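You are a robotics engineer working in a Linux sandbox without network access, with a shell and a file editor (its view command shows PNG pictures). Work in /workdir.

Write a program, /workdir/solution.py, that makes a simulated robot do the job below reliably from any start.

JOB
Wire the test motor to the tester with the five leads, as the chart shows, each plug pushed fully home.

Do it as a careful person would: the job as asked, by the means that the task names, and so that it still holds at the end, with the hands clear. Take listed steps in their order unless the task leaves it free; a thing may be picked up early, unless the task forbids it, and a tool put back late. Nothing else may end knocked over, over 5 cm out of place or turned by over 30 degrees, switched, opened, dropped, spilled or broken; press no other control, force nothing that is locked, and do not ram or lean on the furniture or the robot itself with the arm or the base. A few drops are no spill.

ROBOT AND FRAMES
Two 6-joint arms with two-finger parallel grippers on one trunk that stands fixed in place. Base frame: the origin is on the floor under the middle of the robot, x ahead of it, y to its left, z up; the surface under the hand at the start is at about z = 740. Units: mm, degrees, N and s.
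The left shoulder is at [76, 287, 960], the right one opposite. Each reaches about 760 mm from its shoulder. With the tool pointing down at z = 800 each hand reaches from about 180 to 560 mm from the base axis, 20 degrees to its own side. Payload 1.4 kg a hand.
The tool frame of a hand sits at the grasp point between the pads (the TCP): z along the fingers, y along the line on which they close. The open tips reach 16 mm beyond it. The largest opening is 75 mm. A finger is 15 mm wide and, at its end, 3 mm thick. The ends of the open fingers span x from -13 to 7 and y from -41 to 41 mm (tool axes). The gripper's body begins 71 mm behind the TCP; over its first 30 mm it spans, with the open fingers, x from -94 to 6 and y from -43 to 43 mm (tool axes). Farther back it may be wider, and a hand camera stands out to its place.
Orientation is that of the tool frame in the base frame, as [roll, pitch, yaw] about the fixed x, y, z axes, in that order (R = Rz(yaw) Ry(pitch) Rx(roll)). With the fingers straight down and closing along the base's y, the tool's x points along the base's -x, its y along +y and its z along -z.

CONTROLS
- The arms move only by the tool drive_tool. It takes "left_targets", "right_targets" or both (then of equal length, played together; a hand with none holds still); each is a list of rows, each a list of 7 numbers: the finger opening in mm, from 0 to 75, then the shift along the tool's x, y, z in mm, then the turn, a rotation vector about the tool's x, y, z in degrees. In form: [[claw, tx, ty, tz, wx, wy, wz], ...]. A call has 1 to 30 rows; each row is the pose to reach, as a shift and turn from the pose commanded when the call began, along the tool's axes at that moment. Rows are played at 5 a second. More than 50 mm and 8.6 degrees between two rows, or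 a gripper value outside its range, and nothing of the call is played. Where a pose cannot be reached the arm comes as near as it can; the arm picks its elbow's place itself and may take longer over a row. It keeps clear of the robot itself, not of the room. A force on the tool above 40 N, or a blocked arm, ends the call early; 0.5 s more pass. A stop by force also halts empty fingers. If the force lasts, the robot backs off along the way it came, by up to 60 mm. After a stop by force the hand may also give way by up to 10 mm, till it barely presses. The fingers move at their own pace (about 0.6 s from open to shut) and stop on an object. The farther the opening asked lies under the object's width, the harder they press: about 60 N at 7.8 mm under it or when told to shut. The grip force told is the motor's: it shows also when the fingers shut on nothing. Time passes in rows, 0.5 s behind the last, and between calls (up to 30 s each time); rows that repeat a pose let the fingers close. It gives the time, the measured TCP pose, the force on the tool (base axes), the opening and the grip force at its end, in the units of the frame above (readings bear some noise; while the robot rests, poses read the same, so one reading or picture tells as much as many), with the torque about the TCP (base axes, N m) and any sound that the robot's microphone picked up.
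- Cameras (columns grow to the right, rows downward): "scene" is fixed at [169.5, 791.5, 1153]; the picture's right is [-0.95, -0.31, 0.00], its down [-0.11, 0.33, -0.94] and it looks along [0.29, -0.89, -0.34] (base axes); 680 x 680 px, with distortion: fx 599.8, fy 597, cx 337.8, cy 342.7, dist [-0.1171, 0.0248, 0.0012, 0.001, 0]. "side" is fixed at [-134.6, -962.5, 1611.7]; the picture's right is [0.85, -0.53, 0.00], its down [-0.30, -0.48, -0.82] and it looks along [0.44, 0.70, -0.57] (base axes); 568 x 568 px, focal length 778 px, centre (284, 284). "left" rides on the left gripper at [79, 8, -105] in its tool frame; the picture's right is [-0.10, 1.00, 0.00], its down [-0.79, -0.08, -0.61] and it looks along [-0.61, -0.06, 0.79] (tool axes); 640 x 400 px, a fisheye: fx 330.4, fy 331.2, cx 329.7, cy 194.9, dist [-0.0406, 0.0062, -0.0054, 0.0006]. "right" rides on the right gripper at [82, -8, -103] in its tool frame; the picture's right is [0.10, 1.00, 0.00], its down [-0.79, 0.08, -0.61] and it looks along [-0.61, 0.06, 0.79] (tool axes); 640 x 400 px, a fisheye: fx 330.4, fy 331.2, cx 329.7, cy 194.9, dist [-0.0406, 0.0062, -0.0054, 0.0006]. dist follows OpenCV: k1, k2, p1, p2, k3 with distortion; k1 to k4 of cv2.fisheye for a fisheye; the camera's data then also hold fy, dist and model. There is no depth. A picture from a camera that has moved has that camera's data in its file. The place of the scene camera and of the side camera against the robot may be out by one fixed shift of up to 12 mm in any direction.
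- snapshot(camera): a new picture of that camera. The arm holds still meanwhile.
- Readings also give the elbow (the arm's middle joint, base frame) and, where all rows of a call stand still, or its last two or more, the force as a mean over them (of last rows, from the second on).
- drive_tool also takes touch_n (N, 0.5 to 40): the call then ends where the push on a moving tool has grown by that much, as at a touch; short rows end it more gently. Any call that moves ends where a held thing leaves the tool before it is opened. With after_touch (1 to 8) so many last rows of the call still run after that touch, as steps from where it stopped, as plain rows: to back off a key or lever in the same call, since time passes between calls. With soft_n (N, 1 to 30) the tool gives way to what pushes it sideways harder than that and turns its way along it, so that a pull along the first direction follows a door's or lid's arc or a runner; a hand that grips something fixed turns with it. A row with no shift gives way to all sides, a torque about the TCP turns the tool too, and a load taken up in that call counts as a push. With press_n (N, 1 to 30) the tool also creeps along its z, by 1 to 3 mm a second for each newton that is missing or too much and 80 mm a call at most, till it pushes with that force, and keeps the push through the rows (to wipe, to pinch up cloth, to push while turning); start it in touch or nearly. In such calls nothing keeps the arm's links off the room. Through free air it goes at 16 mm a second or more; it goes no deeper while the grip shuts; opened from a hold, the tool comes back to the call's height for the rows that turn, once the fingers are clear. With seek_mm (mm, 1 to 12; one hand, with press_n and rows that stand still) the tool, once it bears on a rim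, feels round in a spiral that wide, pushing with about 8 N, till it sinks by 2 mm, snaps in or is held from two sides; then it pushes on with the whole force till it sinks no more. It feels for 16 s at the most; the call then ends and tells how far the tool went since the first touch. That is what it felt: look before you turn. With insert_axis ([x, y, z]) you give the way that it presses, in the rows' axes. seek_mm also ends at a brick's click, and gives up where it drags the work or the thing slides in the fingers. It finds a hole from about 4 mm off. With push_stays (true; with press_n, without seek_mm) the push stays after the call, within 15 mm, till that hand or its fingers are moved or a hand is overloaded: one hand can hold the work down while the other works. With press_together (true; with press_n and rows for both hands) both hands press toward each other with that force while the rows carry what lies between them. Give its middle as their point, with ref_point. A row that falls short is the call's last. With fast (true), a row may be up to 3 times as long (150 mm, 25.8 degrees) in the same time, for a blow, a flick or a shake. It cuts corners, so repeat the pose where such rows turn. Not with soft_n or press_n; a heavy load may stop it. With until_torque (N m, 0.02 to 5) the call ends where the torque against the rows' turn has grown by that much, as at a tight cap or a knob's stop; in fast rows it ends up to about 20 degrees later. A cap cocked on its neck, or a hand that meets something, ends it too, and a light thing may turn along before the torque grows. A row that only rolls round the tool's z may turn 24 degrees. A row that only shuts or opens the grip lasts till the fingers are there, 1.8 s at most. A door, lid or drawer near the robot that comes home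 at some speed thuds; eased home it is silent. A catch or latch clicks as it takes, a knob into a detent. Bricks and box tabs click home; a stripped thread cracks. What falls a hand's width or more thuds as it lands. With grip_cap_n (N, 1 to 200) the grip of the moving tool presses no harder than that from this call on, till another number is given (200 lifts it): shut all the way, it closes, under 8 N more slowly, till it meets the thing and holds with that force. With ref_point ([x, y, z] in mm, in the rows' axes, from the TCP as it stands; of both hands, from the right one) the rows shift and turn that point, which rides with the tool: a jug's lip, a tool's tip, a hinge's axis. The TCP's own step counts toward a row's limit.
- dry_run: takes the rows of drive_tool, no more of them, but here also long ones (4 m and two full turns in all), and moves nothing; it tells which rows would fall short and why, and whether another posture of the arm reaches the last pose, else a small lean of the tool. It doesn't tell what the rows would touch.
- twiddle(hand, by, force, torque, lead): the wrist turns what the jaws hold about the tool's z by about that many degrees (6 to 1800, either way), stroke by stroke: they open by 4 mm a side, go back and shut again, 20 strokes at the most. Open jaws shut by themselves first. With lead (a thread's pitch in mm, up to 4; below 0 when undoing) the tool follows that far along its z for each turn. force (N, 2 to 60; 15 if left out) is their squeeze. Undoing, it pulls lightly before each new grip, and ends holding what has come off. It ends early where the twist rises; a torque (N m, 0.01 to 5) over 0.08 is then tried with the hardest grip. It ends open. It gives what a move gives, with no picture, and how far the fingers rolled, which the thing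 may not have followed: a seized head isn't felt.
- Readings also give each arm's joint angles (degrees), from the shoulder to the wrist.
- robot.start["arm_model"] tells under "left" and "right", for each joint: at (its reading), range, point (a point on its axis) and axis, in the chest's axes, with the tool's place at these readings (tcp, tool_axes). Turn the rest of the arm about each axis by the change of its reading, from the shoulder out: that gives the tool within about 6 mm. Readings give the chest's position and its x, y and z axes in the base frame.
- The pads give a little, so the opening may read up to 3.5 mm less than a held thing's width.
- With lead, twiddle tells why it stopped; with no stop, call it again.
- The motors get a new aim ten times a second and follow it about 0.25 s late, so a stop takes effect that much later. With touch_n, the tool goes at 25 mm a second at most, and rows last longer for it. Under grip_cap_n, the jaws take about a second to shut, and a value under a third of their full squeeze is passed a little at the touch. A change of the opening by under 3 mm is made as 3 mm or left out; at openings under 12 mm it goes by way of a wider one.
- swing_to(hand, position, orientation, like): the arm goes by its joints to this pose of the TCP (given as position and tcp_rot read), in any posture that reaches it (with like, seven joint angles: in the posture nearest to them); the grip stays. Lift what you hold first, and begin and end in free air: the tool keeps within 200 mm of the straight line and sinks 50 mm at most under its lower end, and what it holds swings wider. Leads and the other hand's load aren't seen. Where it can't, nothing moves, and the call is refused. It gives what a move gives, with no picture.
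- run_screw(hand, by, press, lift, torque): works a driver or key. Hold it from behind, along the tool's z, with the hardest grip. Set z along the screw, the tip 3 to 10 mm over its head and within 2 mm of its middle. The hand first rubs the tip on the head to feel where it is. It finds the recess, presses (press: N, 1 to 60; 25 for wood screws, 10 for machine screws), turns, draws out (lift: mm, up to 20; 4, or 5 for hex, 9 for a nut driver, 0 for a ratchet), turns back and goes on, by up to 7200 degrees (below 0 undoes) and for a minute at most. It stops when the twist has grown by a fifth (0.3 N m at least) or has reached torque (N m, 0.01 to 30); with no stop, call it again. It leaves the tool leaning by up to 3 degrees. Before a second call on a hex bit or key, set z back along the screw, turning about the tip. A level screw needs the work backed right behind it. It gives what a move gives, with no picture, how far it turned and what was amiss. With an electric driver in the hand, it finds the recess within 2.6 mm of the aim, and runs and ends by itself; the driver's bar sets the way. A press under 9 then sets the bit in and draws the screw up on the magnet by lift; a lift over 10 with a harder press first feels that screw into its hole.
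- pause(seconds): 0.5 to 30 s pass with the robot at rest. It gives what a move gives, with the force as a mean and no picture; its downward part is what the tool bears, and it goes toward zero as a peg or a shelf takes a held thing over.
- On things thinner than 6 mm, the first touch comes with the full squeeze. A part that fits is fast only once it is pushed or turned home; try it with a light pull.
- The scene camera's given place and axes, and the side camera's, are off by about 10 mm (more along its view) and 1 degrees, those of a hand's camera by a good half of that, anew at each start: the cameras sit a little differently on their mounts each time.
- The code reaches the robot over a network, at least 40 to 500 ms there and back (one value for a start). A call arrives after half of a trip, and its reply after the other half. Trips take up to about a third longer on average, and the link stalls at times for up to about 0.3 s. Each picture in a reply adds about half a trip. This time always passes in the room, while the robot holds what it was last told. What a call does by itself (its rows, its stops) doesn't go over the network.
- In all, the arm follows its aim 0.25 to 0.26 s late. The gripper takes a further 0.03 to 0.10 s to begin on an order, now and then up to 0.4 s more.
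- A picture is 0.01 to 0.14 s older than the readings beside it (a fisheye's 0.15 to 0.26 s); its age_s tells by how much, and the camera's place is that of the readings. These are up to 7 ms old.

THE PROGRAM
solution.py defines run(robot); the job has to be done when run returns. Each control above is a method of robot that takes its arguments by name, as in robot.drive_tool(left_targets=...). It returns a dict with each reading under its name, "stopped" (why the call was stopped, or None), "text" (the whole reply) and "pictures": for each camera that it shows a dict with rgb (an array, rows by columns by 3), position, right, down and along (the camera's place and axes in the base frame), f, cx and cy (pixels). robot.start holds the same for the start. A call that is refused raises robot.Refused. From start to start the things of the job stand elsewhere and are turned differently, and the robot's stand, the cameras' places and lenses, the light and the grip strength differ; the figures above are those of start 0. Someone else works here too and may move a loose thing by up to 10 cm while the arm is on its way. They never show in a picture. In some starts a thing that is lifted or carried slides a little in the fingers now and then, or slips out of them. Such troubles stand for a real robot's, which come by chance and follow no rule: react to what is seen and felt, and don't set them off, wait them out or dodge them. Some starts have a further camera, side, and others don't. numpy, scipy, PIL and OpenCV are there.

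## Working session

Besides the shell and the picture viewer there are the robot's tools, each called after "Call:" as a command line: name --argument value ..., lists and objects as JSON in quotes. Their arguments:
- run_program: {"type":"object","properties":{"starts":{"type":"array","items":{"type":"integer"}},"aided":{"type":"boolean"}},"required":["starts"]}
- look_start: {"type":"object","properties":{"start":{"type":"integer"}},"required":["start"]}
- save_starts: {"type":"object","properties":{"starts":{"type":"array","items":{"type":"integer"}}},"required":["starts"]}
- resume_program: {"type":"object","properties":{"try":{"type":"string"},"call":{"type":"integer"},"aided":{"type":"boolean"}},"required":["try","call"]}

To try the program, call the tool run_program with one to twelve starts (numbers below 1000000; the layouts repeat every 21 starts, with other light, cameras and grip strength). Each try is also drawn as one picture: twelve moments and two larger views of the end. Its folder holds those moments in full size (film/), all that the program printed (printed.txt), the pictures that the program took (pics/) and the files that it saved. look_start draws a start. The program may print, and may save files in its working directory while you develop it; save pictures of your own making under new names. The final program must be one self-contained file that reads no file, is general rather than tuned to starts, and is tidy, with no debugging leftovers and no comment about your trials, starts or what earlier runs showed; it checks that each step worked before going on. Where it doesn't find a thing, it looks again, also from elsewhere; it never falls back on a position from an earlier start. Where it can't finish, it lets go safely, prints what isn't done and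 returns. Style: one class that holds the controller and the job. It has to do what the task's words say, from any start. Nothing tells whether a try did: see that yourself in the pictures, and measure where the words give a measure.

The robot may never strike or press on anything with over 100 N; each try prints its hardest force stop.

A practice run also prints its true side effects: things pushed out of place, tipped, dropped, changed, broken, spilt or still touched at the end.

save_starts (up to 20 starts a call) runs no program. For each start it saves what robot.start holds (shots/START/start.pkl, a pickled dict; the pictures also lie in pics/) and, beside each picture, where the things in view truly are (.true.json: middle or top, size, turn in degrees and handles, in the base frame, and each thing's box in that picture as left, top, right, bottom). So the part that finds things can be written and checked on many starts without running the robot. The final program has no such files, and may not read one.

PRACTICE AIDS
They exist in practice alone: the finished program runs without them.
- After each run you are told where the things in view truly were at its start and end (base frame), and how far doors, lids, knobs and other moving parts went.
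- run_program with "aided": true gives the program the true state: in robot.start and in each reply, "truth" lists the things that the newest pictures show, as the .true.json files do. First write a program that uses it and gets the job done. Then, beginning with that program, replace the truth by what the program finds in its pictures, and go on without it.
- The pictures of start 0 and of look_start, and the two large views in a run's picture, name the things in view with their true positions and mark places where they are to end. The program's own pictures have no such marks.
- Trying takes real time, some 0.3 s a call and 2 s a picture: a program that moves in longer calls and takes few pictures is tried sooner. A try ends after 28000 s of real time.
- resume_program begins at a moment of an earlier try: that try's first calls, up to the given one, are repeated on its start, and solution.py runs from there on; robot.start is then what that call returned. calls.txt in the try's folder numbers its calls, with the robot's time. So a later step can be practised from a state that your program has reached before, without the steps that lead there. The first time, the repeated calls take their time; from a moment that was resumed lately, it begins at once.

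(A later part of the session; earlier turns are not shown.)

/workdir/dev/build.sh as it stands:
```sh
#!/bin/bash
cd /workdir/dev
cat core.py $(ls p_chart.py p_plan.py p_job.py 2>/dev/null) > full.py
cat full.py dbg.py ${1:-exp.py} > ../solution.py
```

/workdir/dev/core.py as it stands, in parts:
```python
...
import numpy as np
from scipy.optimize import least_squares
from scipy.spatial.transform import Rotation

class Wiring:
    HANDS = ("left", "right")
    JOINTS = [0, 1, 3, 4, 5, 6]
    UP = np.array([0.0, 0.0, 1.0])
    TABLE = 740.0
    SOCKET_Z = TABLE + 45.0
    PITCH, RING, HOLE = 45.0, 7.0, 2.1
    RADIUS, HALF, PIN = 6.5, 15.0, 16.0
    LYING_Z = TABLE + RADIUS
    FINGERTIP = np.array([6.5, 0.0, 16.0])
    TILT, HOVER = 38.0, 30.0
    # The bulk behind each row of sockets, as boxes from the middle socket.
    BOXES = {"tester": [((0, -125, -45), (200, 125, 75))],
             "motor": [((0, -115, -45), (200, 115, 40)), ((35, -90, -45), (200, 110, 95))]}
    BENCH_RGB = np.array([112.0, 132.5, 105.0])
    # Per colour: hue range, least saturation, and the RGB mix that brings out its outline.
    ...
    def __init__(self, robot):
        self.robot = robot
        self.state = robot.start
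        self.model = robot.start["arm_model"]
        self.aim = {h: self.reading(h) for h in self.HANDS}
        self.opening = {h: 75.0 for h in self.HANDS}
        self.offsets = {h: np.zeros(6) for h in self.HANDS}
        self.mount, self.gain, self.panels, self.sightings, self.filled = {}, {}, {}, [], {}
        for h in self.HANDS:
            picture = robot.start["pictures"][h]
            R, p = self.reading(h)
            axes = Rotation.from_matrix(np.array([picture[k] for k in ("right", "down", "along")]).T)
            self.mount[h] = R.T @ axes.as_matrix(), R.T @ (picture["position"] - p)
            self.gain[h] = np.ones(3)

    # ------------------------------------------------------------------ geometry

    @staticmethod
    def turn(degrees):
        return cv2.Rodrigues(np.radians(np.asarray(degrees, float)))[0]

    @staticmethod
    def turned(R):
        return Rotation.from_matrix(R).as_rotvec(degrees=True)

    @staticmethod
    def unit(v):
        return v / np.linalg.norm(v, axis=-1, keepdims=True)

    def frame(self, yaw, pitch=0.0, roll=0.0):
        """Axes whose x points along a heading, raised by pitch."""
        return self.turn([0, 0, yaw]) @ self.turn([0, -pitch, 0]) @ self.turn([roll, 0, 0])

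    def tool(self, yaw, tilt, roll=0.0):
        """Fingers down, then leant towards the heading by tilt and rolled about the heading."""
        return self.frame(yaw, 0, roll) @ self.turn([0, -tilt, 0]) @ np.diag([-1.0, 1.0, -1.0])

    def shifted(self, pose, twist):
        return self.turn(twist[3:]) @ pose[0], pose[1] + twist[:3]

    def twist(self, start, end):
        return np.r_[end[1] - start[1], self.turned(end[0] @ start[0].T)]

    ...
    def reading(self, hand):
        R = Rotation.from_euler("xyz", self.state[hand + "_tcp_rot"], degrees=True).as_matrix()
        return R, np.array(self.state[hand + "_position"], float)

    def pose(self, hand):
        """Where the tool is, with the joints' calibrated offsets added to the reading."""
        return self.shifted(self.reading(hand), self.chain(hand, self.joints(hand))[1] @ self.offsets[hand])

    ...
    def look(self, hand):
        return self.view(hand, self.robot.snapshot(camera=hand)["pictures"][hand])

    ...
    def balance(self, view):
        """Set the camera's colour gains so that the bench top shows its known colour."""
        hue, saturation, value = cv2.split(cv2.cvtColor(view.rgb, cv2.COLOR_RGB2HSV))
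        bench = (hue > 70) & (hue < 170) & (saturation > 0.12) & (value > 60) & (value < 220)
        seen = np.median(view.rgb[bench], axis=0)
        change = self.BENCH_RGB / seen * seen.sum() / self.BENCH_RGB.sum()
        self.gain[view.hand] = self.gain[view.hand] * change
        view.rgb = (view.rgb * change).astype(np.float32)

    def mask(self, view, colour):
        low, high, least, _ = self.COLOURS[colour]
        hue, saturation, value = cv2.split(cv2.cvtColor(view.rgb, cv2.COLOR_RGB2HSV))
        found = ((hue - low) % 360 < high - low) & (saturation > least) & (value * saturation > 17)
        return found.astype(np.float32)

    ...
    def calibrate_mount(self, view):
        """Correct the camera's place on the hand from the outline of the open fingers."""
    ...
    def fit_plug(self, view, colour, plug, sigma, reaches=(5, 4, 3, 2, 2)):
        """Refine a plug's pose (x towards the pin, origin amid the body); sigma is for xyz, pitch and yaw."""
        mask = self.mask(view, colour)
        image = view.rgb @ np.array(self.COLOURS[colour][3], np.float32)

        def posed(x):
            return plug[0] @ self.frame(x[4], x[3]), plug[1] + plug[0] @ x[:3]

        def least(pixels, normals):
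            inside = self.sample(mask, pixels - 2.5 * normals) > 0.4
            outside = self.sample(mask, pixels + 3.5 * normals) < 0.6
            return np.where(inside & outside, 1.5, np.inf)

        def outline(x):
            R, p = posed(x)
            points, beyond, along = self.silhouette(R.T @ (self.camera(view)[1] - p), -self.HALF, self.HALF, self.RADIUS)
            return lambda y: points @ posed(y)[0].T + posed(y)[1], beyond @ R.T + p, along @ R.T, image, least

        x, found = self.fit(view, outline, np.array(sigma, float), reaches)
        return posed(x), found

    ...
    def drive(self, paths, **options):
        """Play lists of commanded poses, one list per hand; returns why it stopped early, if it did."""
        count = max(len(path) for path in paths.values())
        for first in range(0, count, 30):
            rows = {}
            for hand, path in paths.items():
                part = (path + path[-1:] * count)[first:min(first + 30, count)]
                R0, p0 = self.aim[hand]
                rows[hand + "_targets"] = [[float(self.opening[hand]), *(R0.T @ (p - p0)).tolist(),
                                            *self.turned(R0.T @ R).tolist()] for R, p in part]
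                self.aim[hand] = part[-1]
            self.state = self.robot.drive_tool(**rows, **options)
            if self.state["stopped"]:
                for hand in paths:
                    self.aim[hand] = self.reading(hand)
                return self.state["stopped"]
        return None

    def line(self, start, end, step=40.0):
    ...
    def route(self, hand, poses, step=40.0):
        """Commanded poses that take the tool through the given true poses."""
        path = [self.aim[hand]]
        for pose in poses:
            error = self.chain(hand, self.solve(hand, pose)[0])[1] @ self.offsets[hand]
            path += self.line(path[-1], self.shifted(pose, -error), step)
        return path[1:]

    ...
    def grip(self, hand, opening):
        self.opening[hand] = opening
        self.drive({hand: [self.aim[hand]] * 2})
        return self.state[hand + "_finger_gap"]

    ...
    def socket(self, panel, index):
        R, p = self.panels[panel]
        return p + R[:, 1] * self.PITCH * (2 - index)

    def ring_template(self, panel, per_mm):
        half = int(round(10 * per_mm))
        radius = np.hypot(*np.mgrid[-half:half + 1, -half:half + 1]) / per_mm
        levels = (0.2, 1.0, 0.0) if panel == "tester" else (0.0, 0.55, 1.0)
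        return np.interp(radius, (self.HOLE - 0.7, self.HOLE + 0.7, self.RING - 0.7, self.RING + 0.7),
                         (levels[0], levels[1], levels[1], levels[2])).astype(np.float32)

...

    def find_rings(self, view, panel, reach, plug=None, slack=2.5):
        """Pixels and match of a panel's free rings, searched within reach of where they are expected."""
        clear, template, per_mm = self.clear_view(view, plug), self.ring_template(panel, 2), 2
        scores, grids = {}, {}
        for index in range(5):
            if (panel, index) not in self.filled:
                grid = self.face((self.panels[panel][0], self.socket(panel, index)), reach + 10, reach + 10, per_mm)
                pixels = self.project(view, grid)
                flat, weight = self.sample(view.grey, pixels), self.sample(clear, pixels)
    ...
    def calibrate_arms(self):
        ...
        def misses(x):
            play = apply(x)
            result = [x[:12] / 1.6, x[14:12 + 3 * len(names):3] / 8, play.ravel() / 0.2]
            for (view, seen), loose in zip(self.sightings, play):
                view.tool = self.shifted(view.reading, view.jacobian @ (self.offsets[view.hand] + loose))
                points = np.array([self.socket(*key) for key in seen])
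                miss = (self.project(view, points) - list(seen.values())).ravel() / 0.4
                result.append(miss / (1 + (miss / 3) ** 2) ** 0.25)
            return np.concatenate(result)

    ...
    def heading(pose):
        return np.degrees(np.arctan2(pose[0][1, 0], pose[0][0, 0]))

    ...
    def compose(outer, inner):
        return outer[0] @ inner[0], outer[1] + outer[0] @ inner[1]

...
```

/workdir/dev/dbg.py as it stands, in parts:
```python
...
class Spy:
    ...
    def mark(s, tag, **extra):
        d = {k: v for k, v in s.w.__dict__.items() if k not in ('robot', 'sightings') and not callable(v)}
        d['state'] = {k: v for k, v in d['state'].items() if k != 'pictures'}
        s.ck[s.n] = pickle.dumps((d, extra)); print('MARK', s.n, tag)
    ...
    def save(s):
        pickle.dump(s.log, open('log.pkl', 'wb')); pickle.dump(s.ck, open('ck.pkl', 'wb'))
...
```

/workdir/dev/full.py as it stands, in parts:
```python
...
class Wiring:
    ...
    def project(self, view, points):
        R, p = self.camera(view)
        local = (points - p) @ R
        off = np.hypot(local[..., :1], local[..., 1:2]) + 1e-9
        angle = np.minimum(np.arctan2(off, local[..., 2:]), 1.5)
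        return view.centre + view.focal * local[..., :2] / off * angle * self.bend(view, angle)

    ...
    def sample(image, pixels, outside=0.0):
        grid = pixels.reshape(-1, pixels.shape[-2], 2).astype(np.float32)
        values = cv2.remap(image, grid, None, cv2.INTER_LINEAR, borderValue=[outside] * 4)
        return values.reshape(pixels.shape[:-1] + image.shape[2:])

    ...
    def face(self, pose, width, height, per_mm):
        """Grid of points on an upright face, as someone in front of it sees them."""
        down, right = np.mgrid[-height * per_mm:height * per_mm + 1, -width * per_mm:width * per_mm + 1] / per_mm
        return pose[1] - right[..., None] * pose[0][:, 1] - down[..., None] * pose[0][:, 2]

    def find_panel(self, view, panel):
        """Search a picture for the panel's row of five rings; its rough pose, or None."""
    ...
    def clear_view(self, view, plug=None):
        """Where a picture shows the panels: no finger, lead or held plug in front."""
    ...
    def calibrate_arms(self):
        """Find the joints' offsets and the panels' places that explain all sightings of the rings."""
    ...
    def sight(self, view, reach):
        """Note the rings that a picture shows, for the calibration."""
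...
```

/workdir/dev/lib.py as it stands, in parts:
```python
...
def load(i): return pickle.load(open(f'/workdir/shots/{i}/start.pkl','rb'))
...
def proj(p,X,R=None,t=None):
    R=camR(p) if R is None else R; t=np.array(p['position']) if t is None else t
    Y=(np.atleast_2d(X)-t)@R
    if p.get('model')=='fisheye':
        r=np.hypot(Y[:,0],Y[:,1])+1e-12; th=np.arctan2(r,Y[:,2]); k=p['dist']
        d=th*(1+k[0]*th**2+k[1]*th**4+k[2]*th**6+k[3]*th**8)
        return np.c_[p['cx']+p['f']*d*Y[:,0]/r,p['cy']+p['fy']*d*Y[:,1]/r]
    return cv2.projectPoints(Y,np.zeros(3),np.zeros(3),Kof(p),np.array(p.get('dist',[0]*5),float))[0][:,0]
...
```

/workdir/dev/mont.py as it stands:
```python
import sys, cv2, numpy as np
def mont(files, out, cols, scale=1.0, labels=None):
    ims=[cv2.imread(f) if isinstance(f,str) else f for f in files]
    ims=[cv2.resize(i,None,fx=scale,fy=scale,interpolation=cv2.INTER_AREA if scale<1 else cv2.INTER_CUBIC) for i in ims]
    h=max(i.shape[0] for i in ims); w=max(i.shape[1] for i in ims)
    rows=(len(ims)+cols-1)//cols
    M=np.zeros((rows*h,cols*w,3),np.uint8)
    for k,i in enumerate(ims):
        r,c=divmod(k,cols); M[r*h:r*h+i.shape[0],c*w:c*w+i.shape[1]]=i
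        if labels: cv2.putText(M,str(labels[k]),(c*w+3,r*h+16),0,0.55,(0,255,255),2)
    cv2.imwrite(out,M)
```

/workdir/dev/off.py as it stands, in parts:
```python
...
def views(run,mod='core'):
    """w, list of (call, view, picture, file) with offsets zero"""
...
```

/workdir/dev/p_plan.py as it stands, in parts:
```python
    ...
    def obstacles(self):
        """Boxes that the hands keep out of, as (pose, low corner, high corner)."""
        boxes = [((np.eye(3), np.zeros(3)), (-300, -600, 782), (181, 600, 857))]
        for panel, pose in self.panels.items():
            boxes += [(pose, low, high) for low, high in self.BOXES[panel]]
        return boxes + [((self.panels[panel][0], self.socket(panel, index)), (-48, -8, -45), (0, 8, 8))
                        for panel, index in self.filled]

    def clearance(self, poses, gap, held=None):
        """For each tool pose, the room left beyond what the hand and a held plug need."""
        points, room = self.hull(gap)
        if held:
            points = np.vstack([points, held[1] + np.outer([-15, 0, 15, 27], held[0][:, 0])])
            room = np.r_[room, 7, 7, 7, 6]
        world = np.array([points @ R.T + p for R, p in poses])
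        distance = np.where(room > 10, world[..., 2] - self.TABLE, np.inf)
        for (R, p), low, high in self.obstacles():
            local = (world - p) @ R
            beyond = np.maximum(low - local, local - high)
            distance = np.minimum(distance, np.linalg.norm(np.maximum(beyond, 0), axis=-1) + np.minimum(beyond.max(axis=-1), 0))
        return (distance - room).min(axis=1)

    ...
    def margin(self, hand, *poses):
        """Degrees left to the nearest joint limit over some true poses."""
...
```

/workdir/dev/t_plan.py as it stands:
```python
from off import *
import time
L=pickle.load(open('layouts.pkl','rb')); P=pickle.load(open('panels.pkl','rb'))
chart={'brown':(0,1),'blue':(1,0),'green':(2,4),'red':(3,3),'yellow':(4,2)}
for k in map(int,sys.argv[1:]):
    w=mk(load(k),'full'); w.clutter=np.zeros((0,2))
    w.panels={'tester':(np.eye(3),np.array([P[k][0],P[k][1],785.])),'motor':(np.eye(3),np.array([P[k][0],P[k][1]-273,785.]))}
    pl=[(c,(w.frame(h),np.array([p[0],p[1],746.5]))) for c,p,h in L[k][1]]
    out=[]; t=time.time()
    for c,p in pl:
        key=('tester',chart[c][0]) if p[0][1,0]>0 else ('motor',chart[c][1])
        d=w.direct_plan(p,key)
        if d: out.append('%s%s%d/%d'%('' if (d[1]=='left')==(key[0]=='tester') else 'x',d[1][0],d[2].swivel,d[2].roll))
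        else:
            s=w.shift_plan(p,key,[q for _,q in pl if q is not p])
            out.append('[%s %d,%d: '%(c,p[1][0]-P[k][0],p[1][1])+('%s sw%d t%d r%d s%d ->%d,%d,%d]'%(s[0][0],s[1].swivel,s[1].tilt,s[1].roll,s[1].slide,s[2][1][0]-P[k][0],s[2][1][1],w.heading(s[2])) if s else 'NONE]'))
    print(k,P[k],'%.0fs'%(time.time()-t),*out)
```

```bash
cd /workdir/dev
cat > t3.py <<'E'
from off import *
ims=[]
for run in ('017_start0','017_start2','017_start13'):
    w,vs=views(run,'full')
    w.panels={p:w.find_panel(v,p) for v,p in zip(vs[:2],('tester','motor'))}
    for v in vs[:2]+vs[6:8]: w.sight(v,20)
    w.calibrate_arms()
    for v,p in zip(vs[6:8],('tester','motor')):
        g=w.face((w.panels[p][0],w.panels[p][1]+[0,0,15]),130,32,2)
        px=w.project(v,g); im=w.sample(v.rgb,px)*(0.5+0.5*w.sample(w.clear_view(v),px))[...,None]
        ims.append(np.clip(im,0,255).astype(np.uint8)[...,::-1])
    print(w.panels['tester'][1],w.panels['motor'][1],w.offsets)
mont(ims,'/workdir/view/a.png',2,1.3,['']*6)
E
python3 t3.py
```

```text
[528.55  87.72 785.  ] [ 520.97 -186.51  785.  ] {'left': array([ 0.03, -0.31,  1.02,  0.54,  2.73,  1.92]), 'right': array([ 0.01, -0.48,  1.4 ,  1.66, -0.91, -1.29])}
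[441.24 -15.71 785.  ] [ 439.73 -288.17  785.  ] {'left': array([-0.81,  0.6 , -0.58, -1.03,  0.65,  1.15]), 'right': array([-0.68, -0.36, -0.89, -0.38, -0.9 ,  1.14])}
[523.76  81.19 785.  ] [ 522.66 -190.92  785.  ] {'left': array([ 0.2 , -0.33,  1.16,  0.57, -0.66, -0.17]), 'right': array([ 0.66, -0.26,  0.86,  1.57,  2.14, -1.96])}
```

View /workdir/view/a.png

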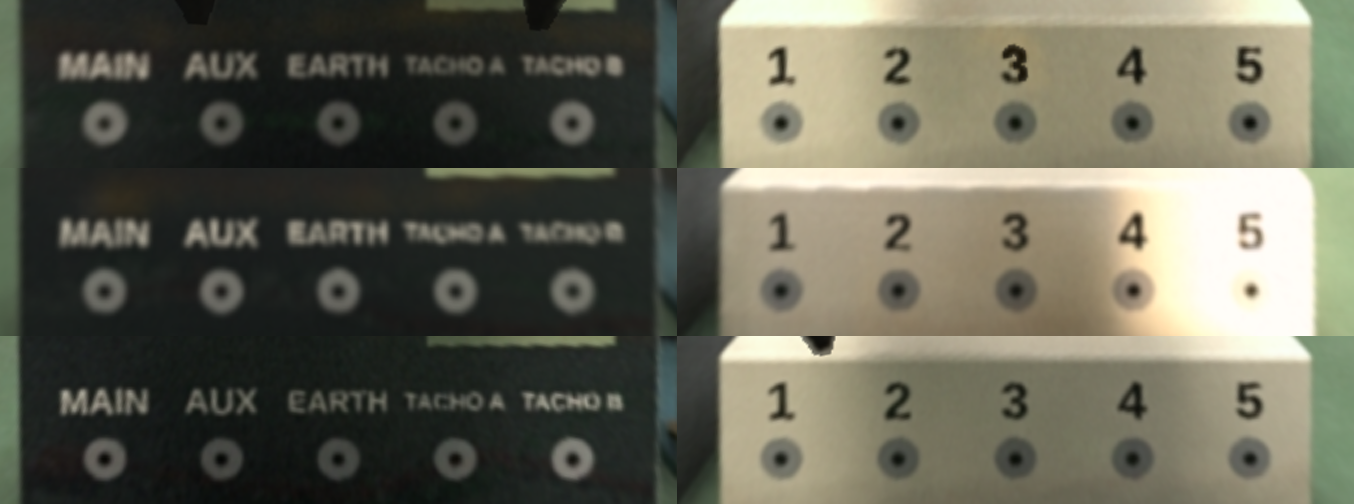

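```bash
cd /workdir/dev && sed -i 's|result = \[x\[:12\] / 1.6,|result = [x[:12] / np.tile([0.7, 0.7, 0.7, 2, 2, 2], 2),|' core.py && ./build.sh && cat > t3.py <<'E'
from off import *
import time
for run in ('017_start0','017_start2','017_start13'):
    w,vs=views(run,'full')
    w.panels={p:w.find_panel(v,p) for v,p in zip(vs[:2],('tester','motor'))}
    for v in vs[:2]+vs[6:8]: w.sight(v,20)
    w.calibrate_arms(); w.sightings=[]; S={}
    for i,v in enumerate(vs):
        w.state=v.state; v.tool=w.pose(v.hand)
        if w.sight(v,14): S[i]=w.sightings[-1]
    print(run,[ (i//2,len(S[i][1])) for i in S if i%2==0])
    for name,sel in (('all',range(16)),('0 3 2',(0,3,2)),('+4',(0,3,2,4)),('+6',(0,3,2,4,6)),('+5 7',(0,3,2,5,7)),('+4 6 10',(0,3,2,4,6,10)),('+5 7 10 11',(0,3,2,5,7,10,11))):
        w.sightings=[S[i] for i in S if i//2 in sel]; t=time.time(); w.calibrate_arms(); t=time.time()-t
        out=[]
        for v in vs[4:6]:
            w.state=v.state; out.append(w.twist(v.reading,w.pose(v.hand)))
        print('%-12s'%name,'%.1fs'%t,w.panels['tester'][1][:2],w.panels['motor'][1][:2],'yaw %.1f %.1f'%(w.heading(w.panels['tester']),w.heading(w.panels['motor'])),np.round(out[0],1),np.round(out[1],1))
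E
python3 t3.py
```

```text
017_start0 [(0, 10), (1, 7), (2, 5), (3, 5), (4, 10), (5, 10), (6, 4), (7, 5), (8, 5), (9, 4), (10, 9), (11, 10), (14, 9), (15, 9)]
all          6.2s [522.91  85.02] [ 522.72 -187.03] yaw -0.1 0.0 [-5.4  5.3 -0.5  1.   0.1  3.3] [-8.9 -5.  -6.9 -0.7  3.1  2. ]
0 3 2        0.4s [523.2   83.92] [ 521.93 -187.86] yaw -0.3 -0.2 [-6.   4.7 -1.3  1.2  0.2  3.1] [-10.9  -5.5  -7.2  -0.9   3.1   1.7]
+4           0.8s [522.7   84.25] [ 522.02 -187.74] yaw -0.2 -0.1 [-6.3  4.9 -1.2  1.2  0.2  3.3] [-10.3  -5.8  -6.5  -0.9   3.    1.8]
+6           0.9s [522.19  84.09] [ 521.41 -187.97] yaw -0.2 -0.1 [-6.6  4.6 -0.9  1.1  0.3  3.3] [-10.2  -5.9  -5.9  -0.8   3.2   1.7]
+5 7         0.9s [523.91  86.45] [ 524.2  -185.55] yaw 0.0 0.1 [-4.5  6.3 -0.4  0.9 -0.1  3.3] [-9.9 -3.5 -8.7 -0.8  2.8  2.2]
+4 6 10      1.3s [522.66  84.3 ] [ 521.95 -187.73] yaw -0.2 -0.1 [-6.3  5.1 -1.   1.1  0.2  3.2] [-9.8 -6.  -6.1 -0.8  3.1  1.8]
+5 7 10 11   1.8s [523.38  86.53] [ 523.52 -185.51] yaw 0.0 0.1 [-5.   6.8 -0.6  1.   0.   3.3] [-9.6 -3.7 -8.4 -0.8  3.   2.1]
017_start2 [(0, 9), (1, 9), (2, 9), (3, 9), (4, 9), (5, 7), (6, 8), (7, 5), (8, 5), (9, 5), (10, 9), (14, 8), (15, 8)]
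all          4.0s [441.59 -11.86] [ 443.67 -284.28] yaw 0.5 0.6 [ 9.3  2.4  1.7 -1.3 -1.6  2.8] [11.   3.3  6.7  1.5 -2.5 -0.3]
0 3 2        0.3s [441.74 -13.87] [ 443.06 -286.33] yaw 0.3 0.4 [ 7.6 -0.   0.9 -1.3 -1.6  2.5] [ 9.2  1.2  6.4  1.3 -2.4 -0.4]
+4           0.6s [441.02 -12.83] [ 443.71 -285.31] yaw 0.6 0.7 [ 6.9  0.8  0.8 -1.3 -1.8  2.9] [10.   1.7  6.8  1.3 -2.6 -0.1]
+6           0.8s [440.17 -13.09] [ 442.43 -285.65] yaw 0.6 0.5 [ 6.8  0.8  1.2 -1.3 -1.7  2.7] [10.6  1.5  7.1  1.5 -2.2 -0.1]
+5 7         0.6s [441.58 -13.11] [ 443.19 -285.65] yaw 0.4 0.5 [ 8.3  0.2  1.9 -1.4 -1.6  2.7] [10.   2.2  7.1  1.3 -2.7 -0.3]
+4 6 10      1.0s [439.62 -13.49] [ 441.39 -286.06] yaw 0.5 0.4 [ 6.5  0.9  1.1 -1.2 -1.5  2.5] [10.   1.5  7.2  1.6 -2.2 -0.2]
+5 7 10 11   0.7s [441.05 -13.15] [ 442.38 -285.74] yaw 0.3 0.4 [ 8.   0.9  1.5 -1.3 -1.5  2.5] [10.1  2.5  7.4  1.5 -2.5 -0.4]
017_start13 [(0, 10), (1, 9), (2, 8), (3, 10), (4, 10), (5, 10), (6, 9), (7, 5), (8, 5), (9, 10), (10, 10), (11, 10), (14, 10), (15, 10)]
all          3.7s [522.85  80.42] [ 521.29 -191.61] yaw -0.3 -0.2 [-7.1  0.4 -3.9  0.4  2.  -0.8] [-9.  -7.3 -3.7 -3.4  1.5  1. ]
0 3 2        0.2s [523.21  80.98] [ 522.21 -190.97] yaw -0.1 -0.1 [-7.9  1.  -4.5  0.4  1.9 -0.6] [-9.  -7.4 -4.3 -3.6  1.6  1.1]
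+4           0.4s [523.15  81.25] [ 522.34 -190.75] yaw -0.1 -0.1 [-7.6  1.6 -4.3  0.4  1.9 -0.6] [-9.  -7.2 -4.4 -3.6  1.5  1.1]
+6           0.6s [522.63  81.04] [ 521.82 -191.  ] yaw -0.1 -0.1 [-7.9  1.2 -4.1  0.4  2.  -0.6] [-9.1 -7.3 -4.  -3.5  1.7  1.1]
+5 7         0.5s [522.52  81.06] [ 521.39 -190.97] yaw -0.2 -0.1 [-7.8  0.8 -3.7  0.3  1.9 -0.7] [-8.9 -6.7 -3.5 -3.4  1.5  1. ]
+4 6 10      0.7s [523.35  80.9 ] [ 522.03 -191.16] yaw -0.2 -0.2 [-7.4  1.4 -4.2  0.5  1.9 -0.7] [-9.  -7.3 -4.1 -3.5  1.6  1. ]
+5 7 10 11   1.1s [522.59  81.26] [ 521.18 -190.75] yaw -0.3 -0.2 [-7.6  1.3 -3.8  0.5  1.9 -0.7] [-9.3 -6.7 -3.7 -3.4  1.6  1. ]
```

```bash
cd /workdir/dev && cat > t4.py <<'E'
from off import *
P=pickle.load(open('panels.pkl','rb')); ims=[]
for k in range(40):
    s=load(k); p=s['pictures']['scene']; x,y=P[k%21]
    ys=np.linspace(y+130,y-450,190); zs=np.linspace(1230,850,125)
    X=np.array([[x+220,a,b] for b in zs for a in ys]); uv=proj(p,X).reshape(125,190,2).astype(np.float32)
    ims.append(cv2.remap(p['rgb'][:,:,::-1].copy(),uv,None,cv2.INTER_LINEAR))
mont(ims,'/workdir/view/a.png',8,1.0,[str(k) for k in range(40)])
E
python3 t4.py
```

```text
(no output)
```

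View /workdir/view/a.png

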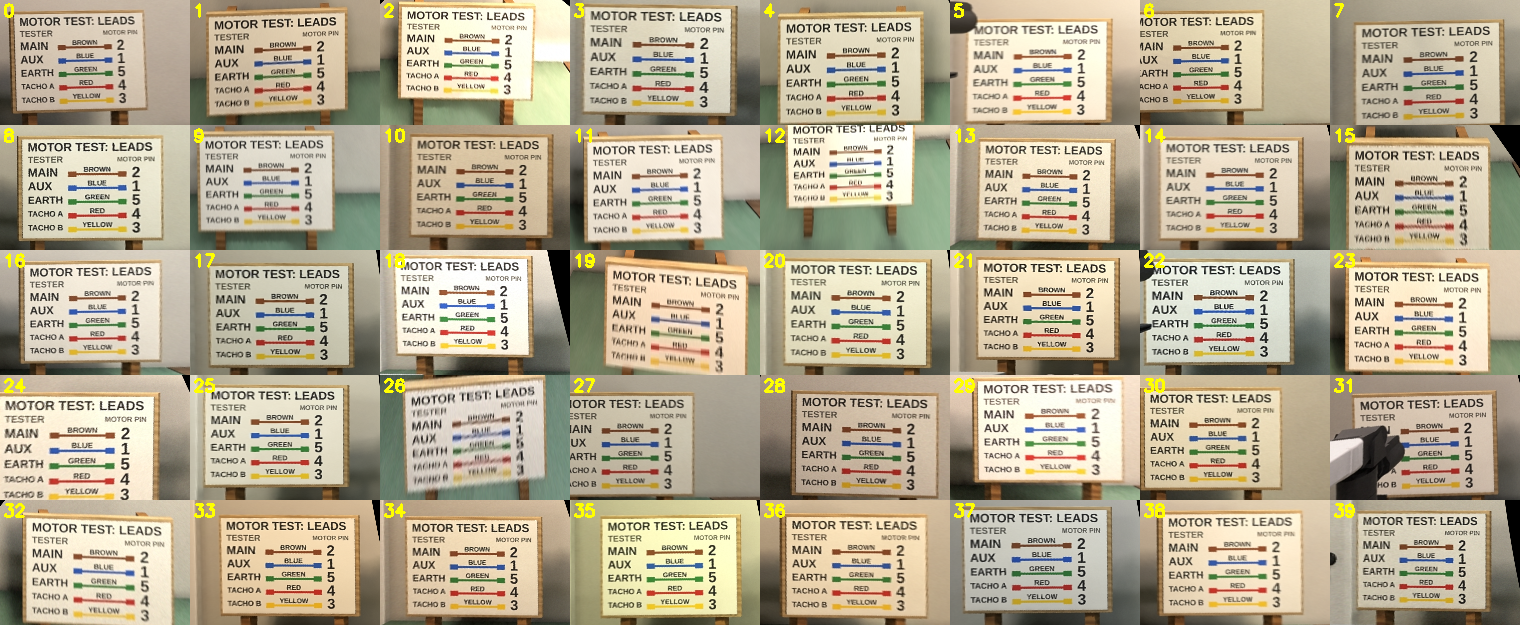

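```bash
cd /workdir/dev && python3 - <<'E'
s=open('core.py').read()
a=s.index('    def find_rings('); b=s.index('    @staticmethod\n    def compose(')
new='''    def mark(self, key):
        """Middle of a socket's ring, (panel, index), or of the label over it, (panel, index, "label")."""
        return self.socket(*key[:2]) + self.UP * self.LABEL_RISE * (len(key) > 2)

    def find_marks(self, view, panel, reach, plug=None):
        """Pixels of a panel's free rings and its labels, searched within reach of where they are expected."""
        clear, scores, grids = self.clear_view(view, plug), {}, {}
        templates = {(panel, index): self.ring_template(panel, 2) for index in range(5) if (panel, index) not in self.filled}
        templates.update({key: label for key, label in self.labels.items() if key[0] == panel})
        for key, template in templates.items():
            rows, columns = np.array(template.shape) // 2
            pixels = self.project(view, self.face((self.panels[panel][0], self.mark(key)),
                                                  reach + columns // 2, reach + rows // 2, 2))
            flat, weight = self.sample(view.grey, pixels), self.sample(clear, pixels)
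            flat -= flat.mean()

            def summed(image, kernel):
                return cv2.matchTemplate(image, kernel, cv2.TM_CCORR).astype(float)

            ones = np.ones_like(template)
            count = summed(weight, ones) + 1e-3
            mean_i, mean_t = summed(weight * flat, ones) / count, summed(weight, template) / count
            var_i = np.maximum(summed(weight * flat ** 2, ones) / count - mean_i ** 2, 0) + 0.05 ** 2
            var_t = np.maximum(summed(weight, template ** 2) / count - mean_t ** 2, 0) + 0.05 ** 2
            match = (summed(weight * flat, template) / count - mean_i * mean_t) / np.sqrt(var_i * var_t)
            enough = template.size * (0.7 if key in self.labels else 0.25)
            scores[key] = (match * np.minimum(count / enough, 1)).astype(np.float32)
            grids[key] = pixels[rows:-rows, columns:-columns].astype(np.float32)
        size = 2 * int(reach / 2 + 2) + 1
        together = sum(np.maximum(cv2.dilate(s, np.ones((size, size))) - 0.4, 0) ** 2 for s in scores.values())
        middle = np.array(np.unravel_index(np.argmax(cv2.GaussianBlur(together, (0, 0), 2)), together.shape))
        near = np.abs(np.moveaxis(np.indices(together.shape), 0, 2) - middle).max(axis=2) <= size // 2 + 1
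        near[[0, -1]] = near[:, [0, -1]] = False
        marks = {}
        for key, score in scores.items():
            r, c = np.unravel_index(np.argmax(np.where(near, score, -1)), score.shape)
            if score[r, c] > 0.68 and score[r, c] >= score[r - 1:r + 2, c - 1:c + 2].max():
                fine = [0.5 * (a - b) / (a + b - 2 * score[r, c] - 1e-9)
                        for a, b in (score[r, [c - 1, c + 1]], score[[r - 1, r + 1], c])]
                marks[key] = self.sample(grids[key], np.array([[[c + fine[0], r + fine[1]]]]))[0, 0]
        return marks

    def sight(self, view, reach):
        """Note the rings that a picture shows, for the calibration."""
        seen = {}
        for panel in self.panels:
            rings = self.find_marks(view, panel, reach)
            seen.update(rings if len(rings) >= 3 else {})
        if seen:
            self.sightings.append((view, seen))

    def calibrate_arms(self):
        """Find the joints' offsets and the panels' places that explain all sightings of the rings."""

        def misses(x):
            self.offsets = dict(zip(self.HANDS, x[:12].reshape(2, 6)))
            for name, (px, py, yaw) in zip(self.PANELS, x[12:18].reshape(2, 3)):
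                self.panels[name] = self.frame(yaw), np.array([px, py, self.SOCKET_Z])
            result = [x[:12] / np.tile([0.7, 0.7, 0.7, 2, 2, 2], 2), x[[14, 17]] / 8, x[18:] / 0.2]
            for (view, seen), play in zip(self.sightings, x[18:].reshape(-1, 6)):
                view.tool = self.shifted(view.reading, view.jacobian @ (self.offsets[view.hand] + play))
                result.append(self.softened(self.mark_misses(view, seen) / 0.4))
            return np.concatenate(result)

        places = [(*self.panels[name][1][:2], self.heading(self.panels[name])) for name in self.PANELS]
        start = np.r_[self.offsets["left"], self.offsets["right"], np.ravel(places), np.zeros(6 * len(self.sightings))]
        misses(least_squares(misses, start, max_nfev=25).x)
        self.stand_edge = self.STAND_EDGE + np.mean([view.tool[1][0] - view.reading[1][0] for view, _ in self.sightings])

    def mark_misses(self, view, seen):
        return (self.project(view, np.array([self.mark(key) for key in seen])) - list(seen.values())).ravel()

    @staticmethod
    def softened(miss):
        return miss / (1 + (miss / 3) ** 2) ** 0.25

    def locate(self, view, panel, reach, plug=None):
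        """Correct a view's tool pose by the panel's marks that it shows, and return these."""
        start, sigma = view.tool, np.array([6, 6, 6, 0.7, 0.4, 0.7])
        seen = self.find_marks(view, panel, reach, plug and self.compose(view.tool, plug))

        def misses(x):
            view.tool = self.shifted(start, x * sigma)
            return np.r_[x, self.softened(self.mark_misses(view, seen) / 0.3)]

        if len(seen) < 2:
            return {}
        misses(least_squares(misses, np.zeros(6)).x)
        return seen

    @staticmethod
    def heading(pose):
        return np.degrees(np.arctan2(pose[0][1, 0], pose[0][0, 0]))

'''
s=s[:a]+new+s[b:]
s=s.replace('''        self.mount, self.gain, self.panels, self.sightings, self.filled = {}, {}, {}, [], {}
''','''        self.mount, self.gain, self.panels, self.labels, self.filled = {}, {}, {}, {}, {}
        self.sightings, self.adrift, self.stand_edge = [], set(), self.STAND_EDGE
''')
s=s.replace('''    HANDS = ("left", "right")
''','''    HANDS = ("left", "right")
    PANELS = ("tester", "motor")
''')
s=s.replace('''    PITCH, RING, HOLE = 45.0, 7.0, 2.1
''','''    STAND_EDGE = 178.0
    PITCH, RING, HOLE, LABEL_RISE = 45.0, 7.0, 2.1, 22.0
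''')
s=s.replace('from scipy.optimize import least_squares','from scipy.optimize import least_squares, linear_sum_assignment')
s=s.replace('''            if self.state["stopped"]:
                for hand in paths:
                    self.aim[hand] = self.reading(hand)
                return self.state["stopped"]
        return None
''','''            short = [hand for hand in paths if self.state["stopped"] or hand + " hand out of reach" in self.state["text"]]
            for hand in short:
                self.aim[hand] = self.reading(hand)
                self.adrift.add(hand)
            if short:
                return False
        return True
''').replace('one list per hand; returns why it stopped early, if it did.','one list per hand; tells whether all of them were played.')
s=s.replace('''        hue, saturation, value = cv2.split(cv2.cvtColor(view.rgb, cv2.COLOR_RGB2HSV))
        found = (''','''        hue, saturation, value = cv2.split(cv2.cvtColor(rgb, cv2.COLOR_RGB2HSV))
        found = (''').replace('def mask(self, view, colour)','def mask(self, rgb, colour)').replace('self.mask(view, colour)','self.mask(view.rgb, colour)')
open('core.py','w').write(s)
s=open('p_plan.py').read()
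s=s.replace('(181, 600, 857)','(self.stand_edge, 600, 857)')
s=s.replace('distance = np.where(room > 10, world[..., 2] - self.TABLE, np.inf)','distance = np.where(points[:, 2] < -20, world[..., 2] - self.TABLE, np.inf)')
open('p_plan.py','w').write(s)
E
cat > p_chart.py <<'E'

    # ------------------------------------------------------------------ labels and chart

    def copy_labels(self, view, panel):
        """Keep a flat picture of each label that the view shows whole."""
        for index in range(5):
            key = panel, index, "label"
            pixels = self.project(view, self.face((self.panels[panel][0], self.mark(key)), self.LABEL_WIDTH[panel], 10, 2))
            if key not in self.labels and self.sample(self.clear_view(view), pixels).mean() > 0.85:
                flat = self.sample(view.grey, pixels)
                self.labels[key] = (flat - flat.min()) / np.ptp(flat)

    def lettering(self, ink):
        """A word's ink, stretched to a standard size and scaled for correlation."""
        ink = np.clip((ink - np.median(ink)) / (np.percentile(ink, 97) - np.median(ink)), 0.25, 1).astype(np.float32) - 0.25
        spots = np.moveaxis(np.indices(ink.shape), 0, 2).reshape(-1, 2)[:, ::-1]
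        middle = np.average(spots, axis=0, weights=ink.ravel())
        spread = np.sqrt(np.average((spots - middle) ** 2, axis=0, weights=ink.ravel()))
        grid = np.stack(np.meshgrid(np.linspace(-2.2, 2.2, 96), np.linspace(-2.2, 2.2, 24)), axis=-1)
        word = cv2.GaussianBlur(self.sample(ink, middle + spread * grid), (0, 0), 1.0).ravel()
        return self.unit(word - word.mean())

    def read_chart(self, view):
        """The two sockets of each lead, by matching the chart's words with the panels' labels; or None."""
        middle = np.mean([p for _, p in self.panels.values()], axis=0) + [220, 0, 250]
        flat = self.sample(view.rgb, self.project(view, self.face((np.eye(3), middle), 400, 220, 1)), 255)
        flat = flat / cv2.blur(cv2.dilate(flat, np.ones((31, 31))), (21, 21)) * 255
        boxes = {}
        for colour in self.COLOURS:
            stats = cv2.connectedComponentsWithStats(self.mask(flat, colour).astype(np.uint8))[2][1:]
            boxes[colour] = [box[:4] for box in stats if 90 < box[2] < 260 and 0.06 < box[3] / box[2] < 0.25]
        if not all(boxes.values()):
            return None
        usual = np.median([box for found in boxes.values() for box in found], axis=0)
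        words = {panel: [] for panel in self.PANELS}
        for found in boxes.values():
            left, top, width, height = min(found, key=lambda box: np.abs(box - usual)[[0, 2]].sum())
            if abs(left - usual[0]) + abs(width - usual[2]) > 0.15 * width:
                return None
            for panel, span in zip(self.PANELS, ((-0.72, -0.03), (1.03, 1.35))):
                grid = np.meshgrid(left + width * np.linspace(*span, 120), top + height / 2 + width * np.linspace(-0.14, 0.09, 40))
                words[panel].append(self.lettering(-self.sample(flat, np.stack(grid, axis=-1), 255).mean(axis=2)))
        sockets = []
        for panel, sign in zip(self.PANELS, (1, -1)):
            labels = [self.lettering(sign * self.labels[panel, index, "label"]) for index in range(5)]
            match = np.array(words[panel]) @ np.array(labels).T
            rows, order = linear_sum_assignment(-match)
            self.match = getattr(self, "match", []) + [match]
            if match[rows, order].min() < 0.6:
                return None
            sockets.append([(panel, int(index)) for index in order])
        return dict(zip(self.COLOURS, zip(*sockets)))
E
sed -i 's/^    RADIUS, HALF, PIN = /    LABEL_WIDTH = {"tester": 22, "motor": 11}\n&/' core.py
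cat > p_job.py <<'E'

    # ------------------------------------------------------------------ survey

    def within_reach(self, hand, pose):
        """The pose, drawn towards the shoulder as far as the arm needs."""
        towards = self.unit(np.array([76, 287 if hand == "left" else -287, pose[1][2]]) - pose[1])
        nearer = ((pose[0], pose[1] + step * towards) for step in range(0, 161, 20))
        return next((pose for pose in nearer if self.margin(hand, pose) > 6), None)

    def visit(self, poses, gap):
        """Take both hands to viewpoints and return their pictures."""
        poses = {hand: self.within_reach(hand, pose) for hand, pose in zip(self.HANDS, poses)}
        self.opening = dict.fromkeys(self.HANDS, gap)
        self.drive({hand: self.route(hand, [pose]) if pose else [self.aim[hand]] for hand, pose in poses.items()})
        return [self.look(hand) for hand in self.HANDS]

    def before_panels(self, offset, yaw, tilt):
        """A viewpoint before the tester for the left hand, and its mirror image before the motor."""
        return [(self.tool(side * yaw, tilt), self.panels[panel][1] + np.multiply(offset, [1, side, 1]))
                for panel, side in zip(self.PANELS, (1, -1))]

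    def find_panels(self):
        for x, y in ((300, 0), (300, 110), (300, -110), (370, 0), (260, 50)):
            views = self.visit([(self.tool(0, 45), np.array([x, y + side, 925.0])) for side in (130, -190)], 0)
            for panel, pair in zip(self.PANELS, (views, views[::-1])):
                pose = self.panels.get(panel) or self.find_panel(pair[0], panel) or self.find_panel(pair[1], panel)
                if pose:
                    self.panels[panel] = pose
            if len(self.panels) == 2:
                for view in views:
                    self.sight(view, 20)
                return
        raise Unfinished("the sockets of the tester and the motor were not found")

    def survey(self):
        """Calibrate hands and arms, find the panels and copy their labels."""
        for hand in self.HANDS:
            view = self.view(hand, self.robot.start["pictures"][hand])
            self.balance(view)
            self.calibrate_mount(view)
        self.find_panels()
        for offset, yaw, tilt, reach in (((-75, 0, 110), 0, 30, 20), ((-140, 0, 160), 0, 20, 14),
                                         ((-120, 130, 70), -35, 38, 14), ((-50, 0, 62), 0, 50, 12)):
            for view in self.visit(self.before_panels(offset, yaw, tilt), 75):
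                self.sight(view, reach)
            if {key[0] for _, seen in self.sightings for key in seen} != set(self.PANELS):
                raise Unfinished("the sockets could not be measured")
            self.calibrate_arms()
        for view, seen in self.sightings[::-1]:
            for panel in self.PANELS:
                if panel == self.PANELS[self.HANDS.index(view.hand)] and sum(key[0] == panel for key in seen) >= 3:
                    self.copy_labels(view, panel)
        if len(self.labels) < 10:
            raise Unfinished("the sockets' labels could not be read")

    def study_chart(self):
        """Look at the chart with the fingers open and shut, so that they hide none of it."""
        for offset, yaw, tilt in (((-100, 0, 200), -15, 62), ((-140, 40, 170), -20, 66), ((-80, -20, 230), -10, 55)):
            views = self.visit(self.before_panels(offset, yaw, tilt), 75)
            for view in views:
                for gap in (0, 35):
                    chart = self.read_chart(view)
                    if chart:
                        return chart
                    self.grip(view.hand, gap)
                    view.rgb = np.maximum(view.rgb, self.look(view.hand).rgb)
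        raise Unfinished("the chart could not be read")
E
python3 - <<'E'
s=open('/workdir/dev/core.py').read()
s=s.replace('class Wiring:','class Unfinished(Exception):\n    """The job cannot go on."""\n\n\nclass Wiring:')
open('/workdir/dev/core.py','w').write(s)
E
cat > exp.py <<'E'
def run(robot):
    robot=Spy(robot); w=Wiring(robot); robot.w=w
    try:
        w.survey()
        print([len(s) for v,s in w.sightings],w.panels['tester'][1][:2],w.panels['motor'][1][:2],'%.1f %.1f'%(w.heading(w.panels['tester']),w.heading(w.panels['motor'])),'edge %.0f'%w.stand_edge,w.adrift)
        robot.mark('survey')
        views=w.visit(w.before_panels((-100,0,200),-15,62),75)
        for gap in (0,35):
            w.opening=dict(left=gap,right=gap); w.drive({h:[w.aim[h]]*3 for h in w.HANDS})
            for v in views:
                v.rgb=np.maximum(v.rgb,w.look(v.hand).rgb); c=w.read_chart(v); print(c and ''.join('%d%d '%(a[1],b[1]) for a,b in c.values()),end=' | ')
        robot.mark('chart',views=[(v.hand,v.rgb.astype(np.uint8),v.tool,v.dist,v.focal,v.centre) for v in views])
        for gap in (0,75):
            w.visit(w.before_panels((-150,150,215),0,-12),gap)
        robot.mark('over')
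    finally:
        robot.save()
E
./build.sh; python3 -c "import full"
```

```text
(no output)
```

Call:
run_program --starts '[0,5,6,20]' --aided true

```text
start 0: the program ran to its end; ended at 35 s after 30 calls; force stops 0; side effects: none; picture: runs/020_start0/film.png
truly, at the start (base frame, mm): brown lead middle [423.0, -13.0, 742.0]; brown plug middle [426.0, 261.0, 746.0], turned -20.0 degrees; brown plug middle [421.0, -287.0, 746.0], turned -18.0 degrees; blue lead middle [363.0, -181.0, 743.0]; blue plug middle [283.0, 81.0, 747.0], turned -167.0 degrees; blue plug middle [429.0, -448.0, 746.0], turned 7.0 degrees; green lead middle [480.0, -40.0, 742.0]; green plug middle [472.0, 234.0, 746.0], turned -4.0 degrees; green plug middle [488.0, -314.0, 746.0], turned -166.0 degrees; red lead middle [315.0, 57.0, 742.0]; red plug middle [316.0, 330.0, 746.0], turned -149.0 degrees; red plug middle [322.0, -215.0, 746.0], turned 2.0 degrees; yellow lead middle [402.0, 74.0, 743.0]; yellow plug middle [409.0, 346.0, 746.0], turned -158.0 degrees; yellow plug middle [456.0, -189.0, 747.0], turned 122.0 degrees
truly, at the end (base frame, mm): brown lead middle [423.0, -13.0, 742.0]; brown plug middle [426.0, 261.0, 746.0], turned -20.0 degrees; brown plug middle [421.0, -287.0, 746.0], turned -18.0 degrees; blue lead middle [363.0, -181.0, 743.0]; blue plug middle [283.0, 81.0, 747.0], turned -167.0 degrees; blue plug middle [429.0, -448.0, 746.0], turned 7.0 degrees; green lead middle [480.0, -40.0, 742.0]; green plug middle [472.0, 234.0, 746.0], turned -4.0 degrees; green plug middle [488.0, -314.0, 746.0], turned -166.0 degrees; red lead middle [315.0, 57.0, 742.0]; red plug middle [316.0, 330.0, 746.0], turned -149.0 degrees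; red plug middle [322.0, -215.0, 746.0], turned 2.0 degrees; yellow lead middle [402.0, 74.0, 743.0]; yellow plug middle [409.0, 346.0, 746.0], turned -158.0 degrees; yellow plug middle [456.0, -189.0, 747.0], turned 122.0 degrees
[5, 5, 5, 5, 10, 10, 9, 9, 9, 8] [520.3  85.2] [ 519.9 -186.7] 0.0 -0.0 edge 169 set()
MARK 15 survey
None | None | None | None | MARK 24 chart
MARK 30 over

start 5: the program ran to its end; ended at 26 s after 30 calls; force stops 0; side effects: none; picture: runs/020_start5/film.png
truly, at the start (base frame, mm): brown lead middle [314.0, -15.0, 743.0]; brown plug middle [307.0, 252.0, 746.0], turned 1.0 degrees; brown plug middle [303.0, -282.0, 746.0], turned 173.0 degrees; blue lead middle [182.0, -90.0, 742.0]; blue plug middle [185.0, 184.0, 746.0], turned -15.0 degrees; blue plug middle [179.0, -364.0, 746.0], turned -164.0 degrees; green lead middle [370.0, -152.0, 744.0]; green plug middle [395.0, 118.0, 746.0], turned -4.0 degrees; green plug middle [342.0, -421.0, 746.0], turned 180.0 degrees; red lead middle [249.0, -149.0, 742.0]; red plug middle [246.0, 125.0, 746.0], turned -172.0 degrees; red plug middle [253.0, -423.0, 746.0], turned -154.0 degrees; yellow lead middle [294.0, -52.0, 745.0]; yellow plug middle [253.0, 210.0, 746.0], turned 179.0 degrees; yellow plug middle [370.0, -310.0, 747.0], turned 9.0 degrees
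truly, at the end (base frame, mm): brown lead middle [314.0, -15.0, 743.0]; brown plug middle [307.0, 252.0, 746.0], turned 1.0 degrees; brown plug middle [303.0, -282.0, 746.0], turned 173.0 degrees; blue lead middle [182.0, -90.0, 742.0]; blue plug middle [185.0, 184.0, 746.0], turned -15.0 degrees; blue plug middle [179.0, -364.0, 746.0], turned -164.0 degrees; green lead middle [370.0, -152.0, 744.0]; green plug middle [395.0, 118.0, 746.0], turned -4.0 degrees; green plug middle [342.0, -421.0, 746.0], turned 180.0 degrees; red lead middle [249.0, -149.0, 742.0]; red plug middle [246.0, 125.0, 746.0], turned -172.0 degrees; red plug middle [253.0, -423.0, 746.0], turned -154.0 degrees; yellow lead middle [294.0, -52.0, 745.0]; yellow plug middle [253.0, 210.0, 746.0], turned 179.0 degrees; yellow plug middle [370.0, -310.0, 747.0], turned 9.0 degrees
[8, 8, 9, 10, 5, 9, 4, 5, 5, 5] [409.7  30.3] [ 423.4 -232.9] 1.9 2.6 edge 169 set()
MARK 15 survey
None | None | None | None | MARK 24 chart
MARK 30 over

start 6: the program ran to its end; ended at 25 s after 30 calls; force stops 0; side effects: none; picture: runs/020_start6/film.png
truly, at the start (base frame, mm): brown lead middle [500.0, -168.0, 742.0]; brown plug middle [523.0, 103.0, 746.0], turned -10.0 degrees; brown plug middle [487.0, -441.0, 746.0], turned -156.0 degrees; blue lead middle [293.0, 4.0, 742.0]; blue plug middle [297.0, 278.0, 746.0], turned -15.0 degrees; blue plug middle [288.0, -270.0, 746.0], turned -165.0 degrees; green lead middle [485.0, 11.0, 743.0]; green plug middle [537.0, 279.0, 746.0], turned -13.0 degrees; green plug middle [435.0, -259.0, 746.0], turned 173.0 degrees; red lead middle [329.0, -100.0, 742.0]; red plug middle [329.0, 174.0, 746.0], turned -44.0 degrees;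 red plug middle [329.0, -374.0, 746.0], turned -144.0 degrees; yellow lead middle [435.0, 46.0, 742.0]; yellow plug middle [379.0, 313.0, 746.0], turned -155.0 degrees; yellow plug middle [489.0, -222.0, 746.0], turned 4.0 degrees
truly, at the end (base frame, mm): brown lead middle [500.0, -168.0, 742.0]; brown plug middle [523.0, 103.0, 746.0], turned -10.0 degrees; brown plug middle [487.0, -441.0, 746.0], turned -156.0 degrees; blue lead middle [293.0, 4.0, 742.0]; blue plug middle [297.0, 278.0, 746.0], turned -15.0 degrees; blue plug middle [288.0, -270.0, 746.0], turned -165.0 degrees; green lead middle [485.0, 11.0, 743.0]; green plug middle [537.0, 279.0, 746.0], turned -13.0 degrees; green plug middle [435.0, -259.0, 746.0], turned 173.0 degrees; red lead middle [329.0, -100.0, 742.0]; red plug middle [329.0, 174.0, 746.0], turned -44.0 degrees; red plug middle [329.0, -374.0, 746.0], turned -144.0 degrees; yellow lead middle [435.0, 46.0, 742.0]; yellow plug middle [379.0, 313.0, 746.0], turned -155.0 degrees; yellow plug middle [489.0, -222.0, 746.0], turned 4.0 degrees
[5, 5, 5, 9, 10, 10, 9, 9, 9, 8] [526.  83.] [ 523.2 -189.6] -0.5 -0.6 edge 172 set()
MARK 15 survey
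None | None | None | None | MARK 24 chart
MARK 30 over

start 20: the program ran to its end; ended at 24 s after 30 calls; force stops 0; side effects: none; picture: runs/020_start20/film.png
truly, at the start (base frame, mm): brown lead middle [496.0, -130.0, 742.0]; brown plug middle [495.0, 144.0, 746.0], turned -25.0 degrees; brown plug middle [495.0, -404.0, 746.0], turned -156.0 degrees; blue lead middle [295.0, -42.0, 742.0]; blue plug middle [296.0, 232.0, 746.0], turned -14.0 degrees; blue plug middle [295.0, -316.0, 746.0], turned -164.0 degrees; green lead middle [454.0, -66.0, 742.0]; green plug middle [461.0, 208.0, 746.0], turned -9.0 degrees; green plug middle [484.0, -335.0, 746.0], turned 15.0 degrees; red lead middle [350.0, -38.0, 742.0]; red plug middle [353.0, 236.0, 746.0], turned -45.0 degrees; red plug middle [348.0, -312.0, 746.0], turned -145.0 degrees; yellow lead middle [403.0, -157.0, 742.0]; yellow plug middle [362.0, 113.0, 746.0], turned -162.0 degrees; yellow plug middle [445.0, -428.0, 746.0], turned 9.0 degrees
truly, at the end (base frame, mm): brown lead middle [496.0, -130.0, 742.0]; brown plug middle [495.0, 144.0, 746.0], turned -25.0 degrees; brown plug middle [495.0, -404.0, 746.0], turned -156.0 degrees; blue lead middle [295.0, -42.0, 742.0]; blue plug middle [296.0, 232.0, 746.0], turned -14.0 degrees; blue plug middle [295.0, -316.0, 746.0], turned -164.0 degrees; green lead middle [454.0, -66.0, 742.0]; green plug middle [461.0, 208.0, 746.0], turned -9.0 degrees; green plug middle [484.0, -335.0, 746.0], turned 15.0 degrees; red lead middle [350.0, -38.0, 742.0]; red plug middle [353.0, 236.0, 746.0], turned -45.0 degrees; red plug middle [348.0, -312.0, 746.0], turned -145.0 degrees; yellow lead middle [403.0, -157.0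, 742.0]; yellow plug middle [362.0, 113.0, 746.0], turned -162.0 degrees; yellow plug middle [445.0, -428.0, 746.0], turned 9.0 degrees
[5, 4, 5, 4, 5, 10, 9, 10, 10, 8] [531.2  95. ] [ 540.1 -176.8] 1.9 1.9 edge 180 set()
MARK 15 survey
None | 01 43 32 24 10  | None | None | MARK 24 chart
MARK 30 over
```

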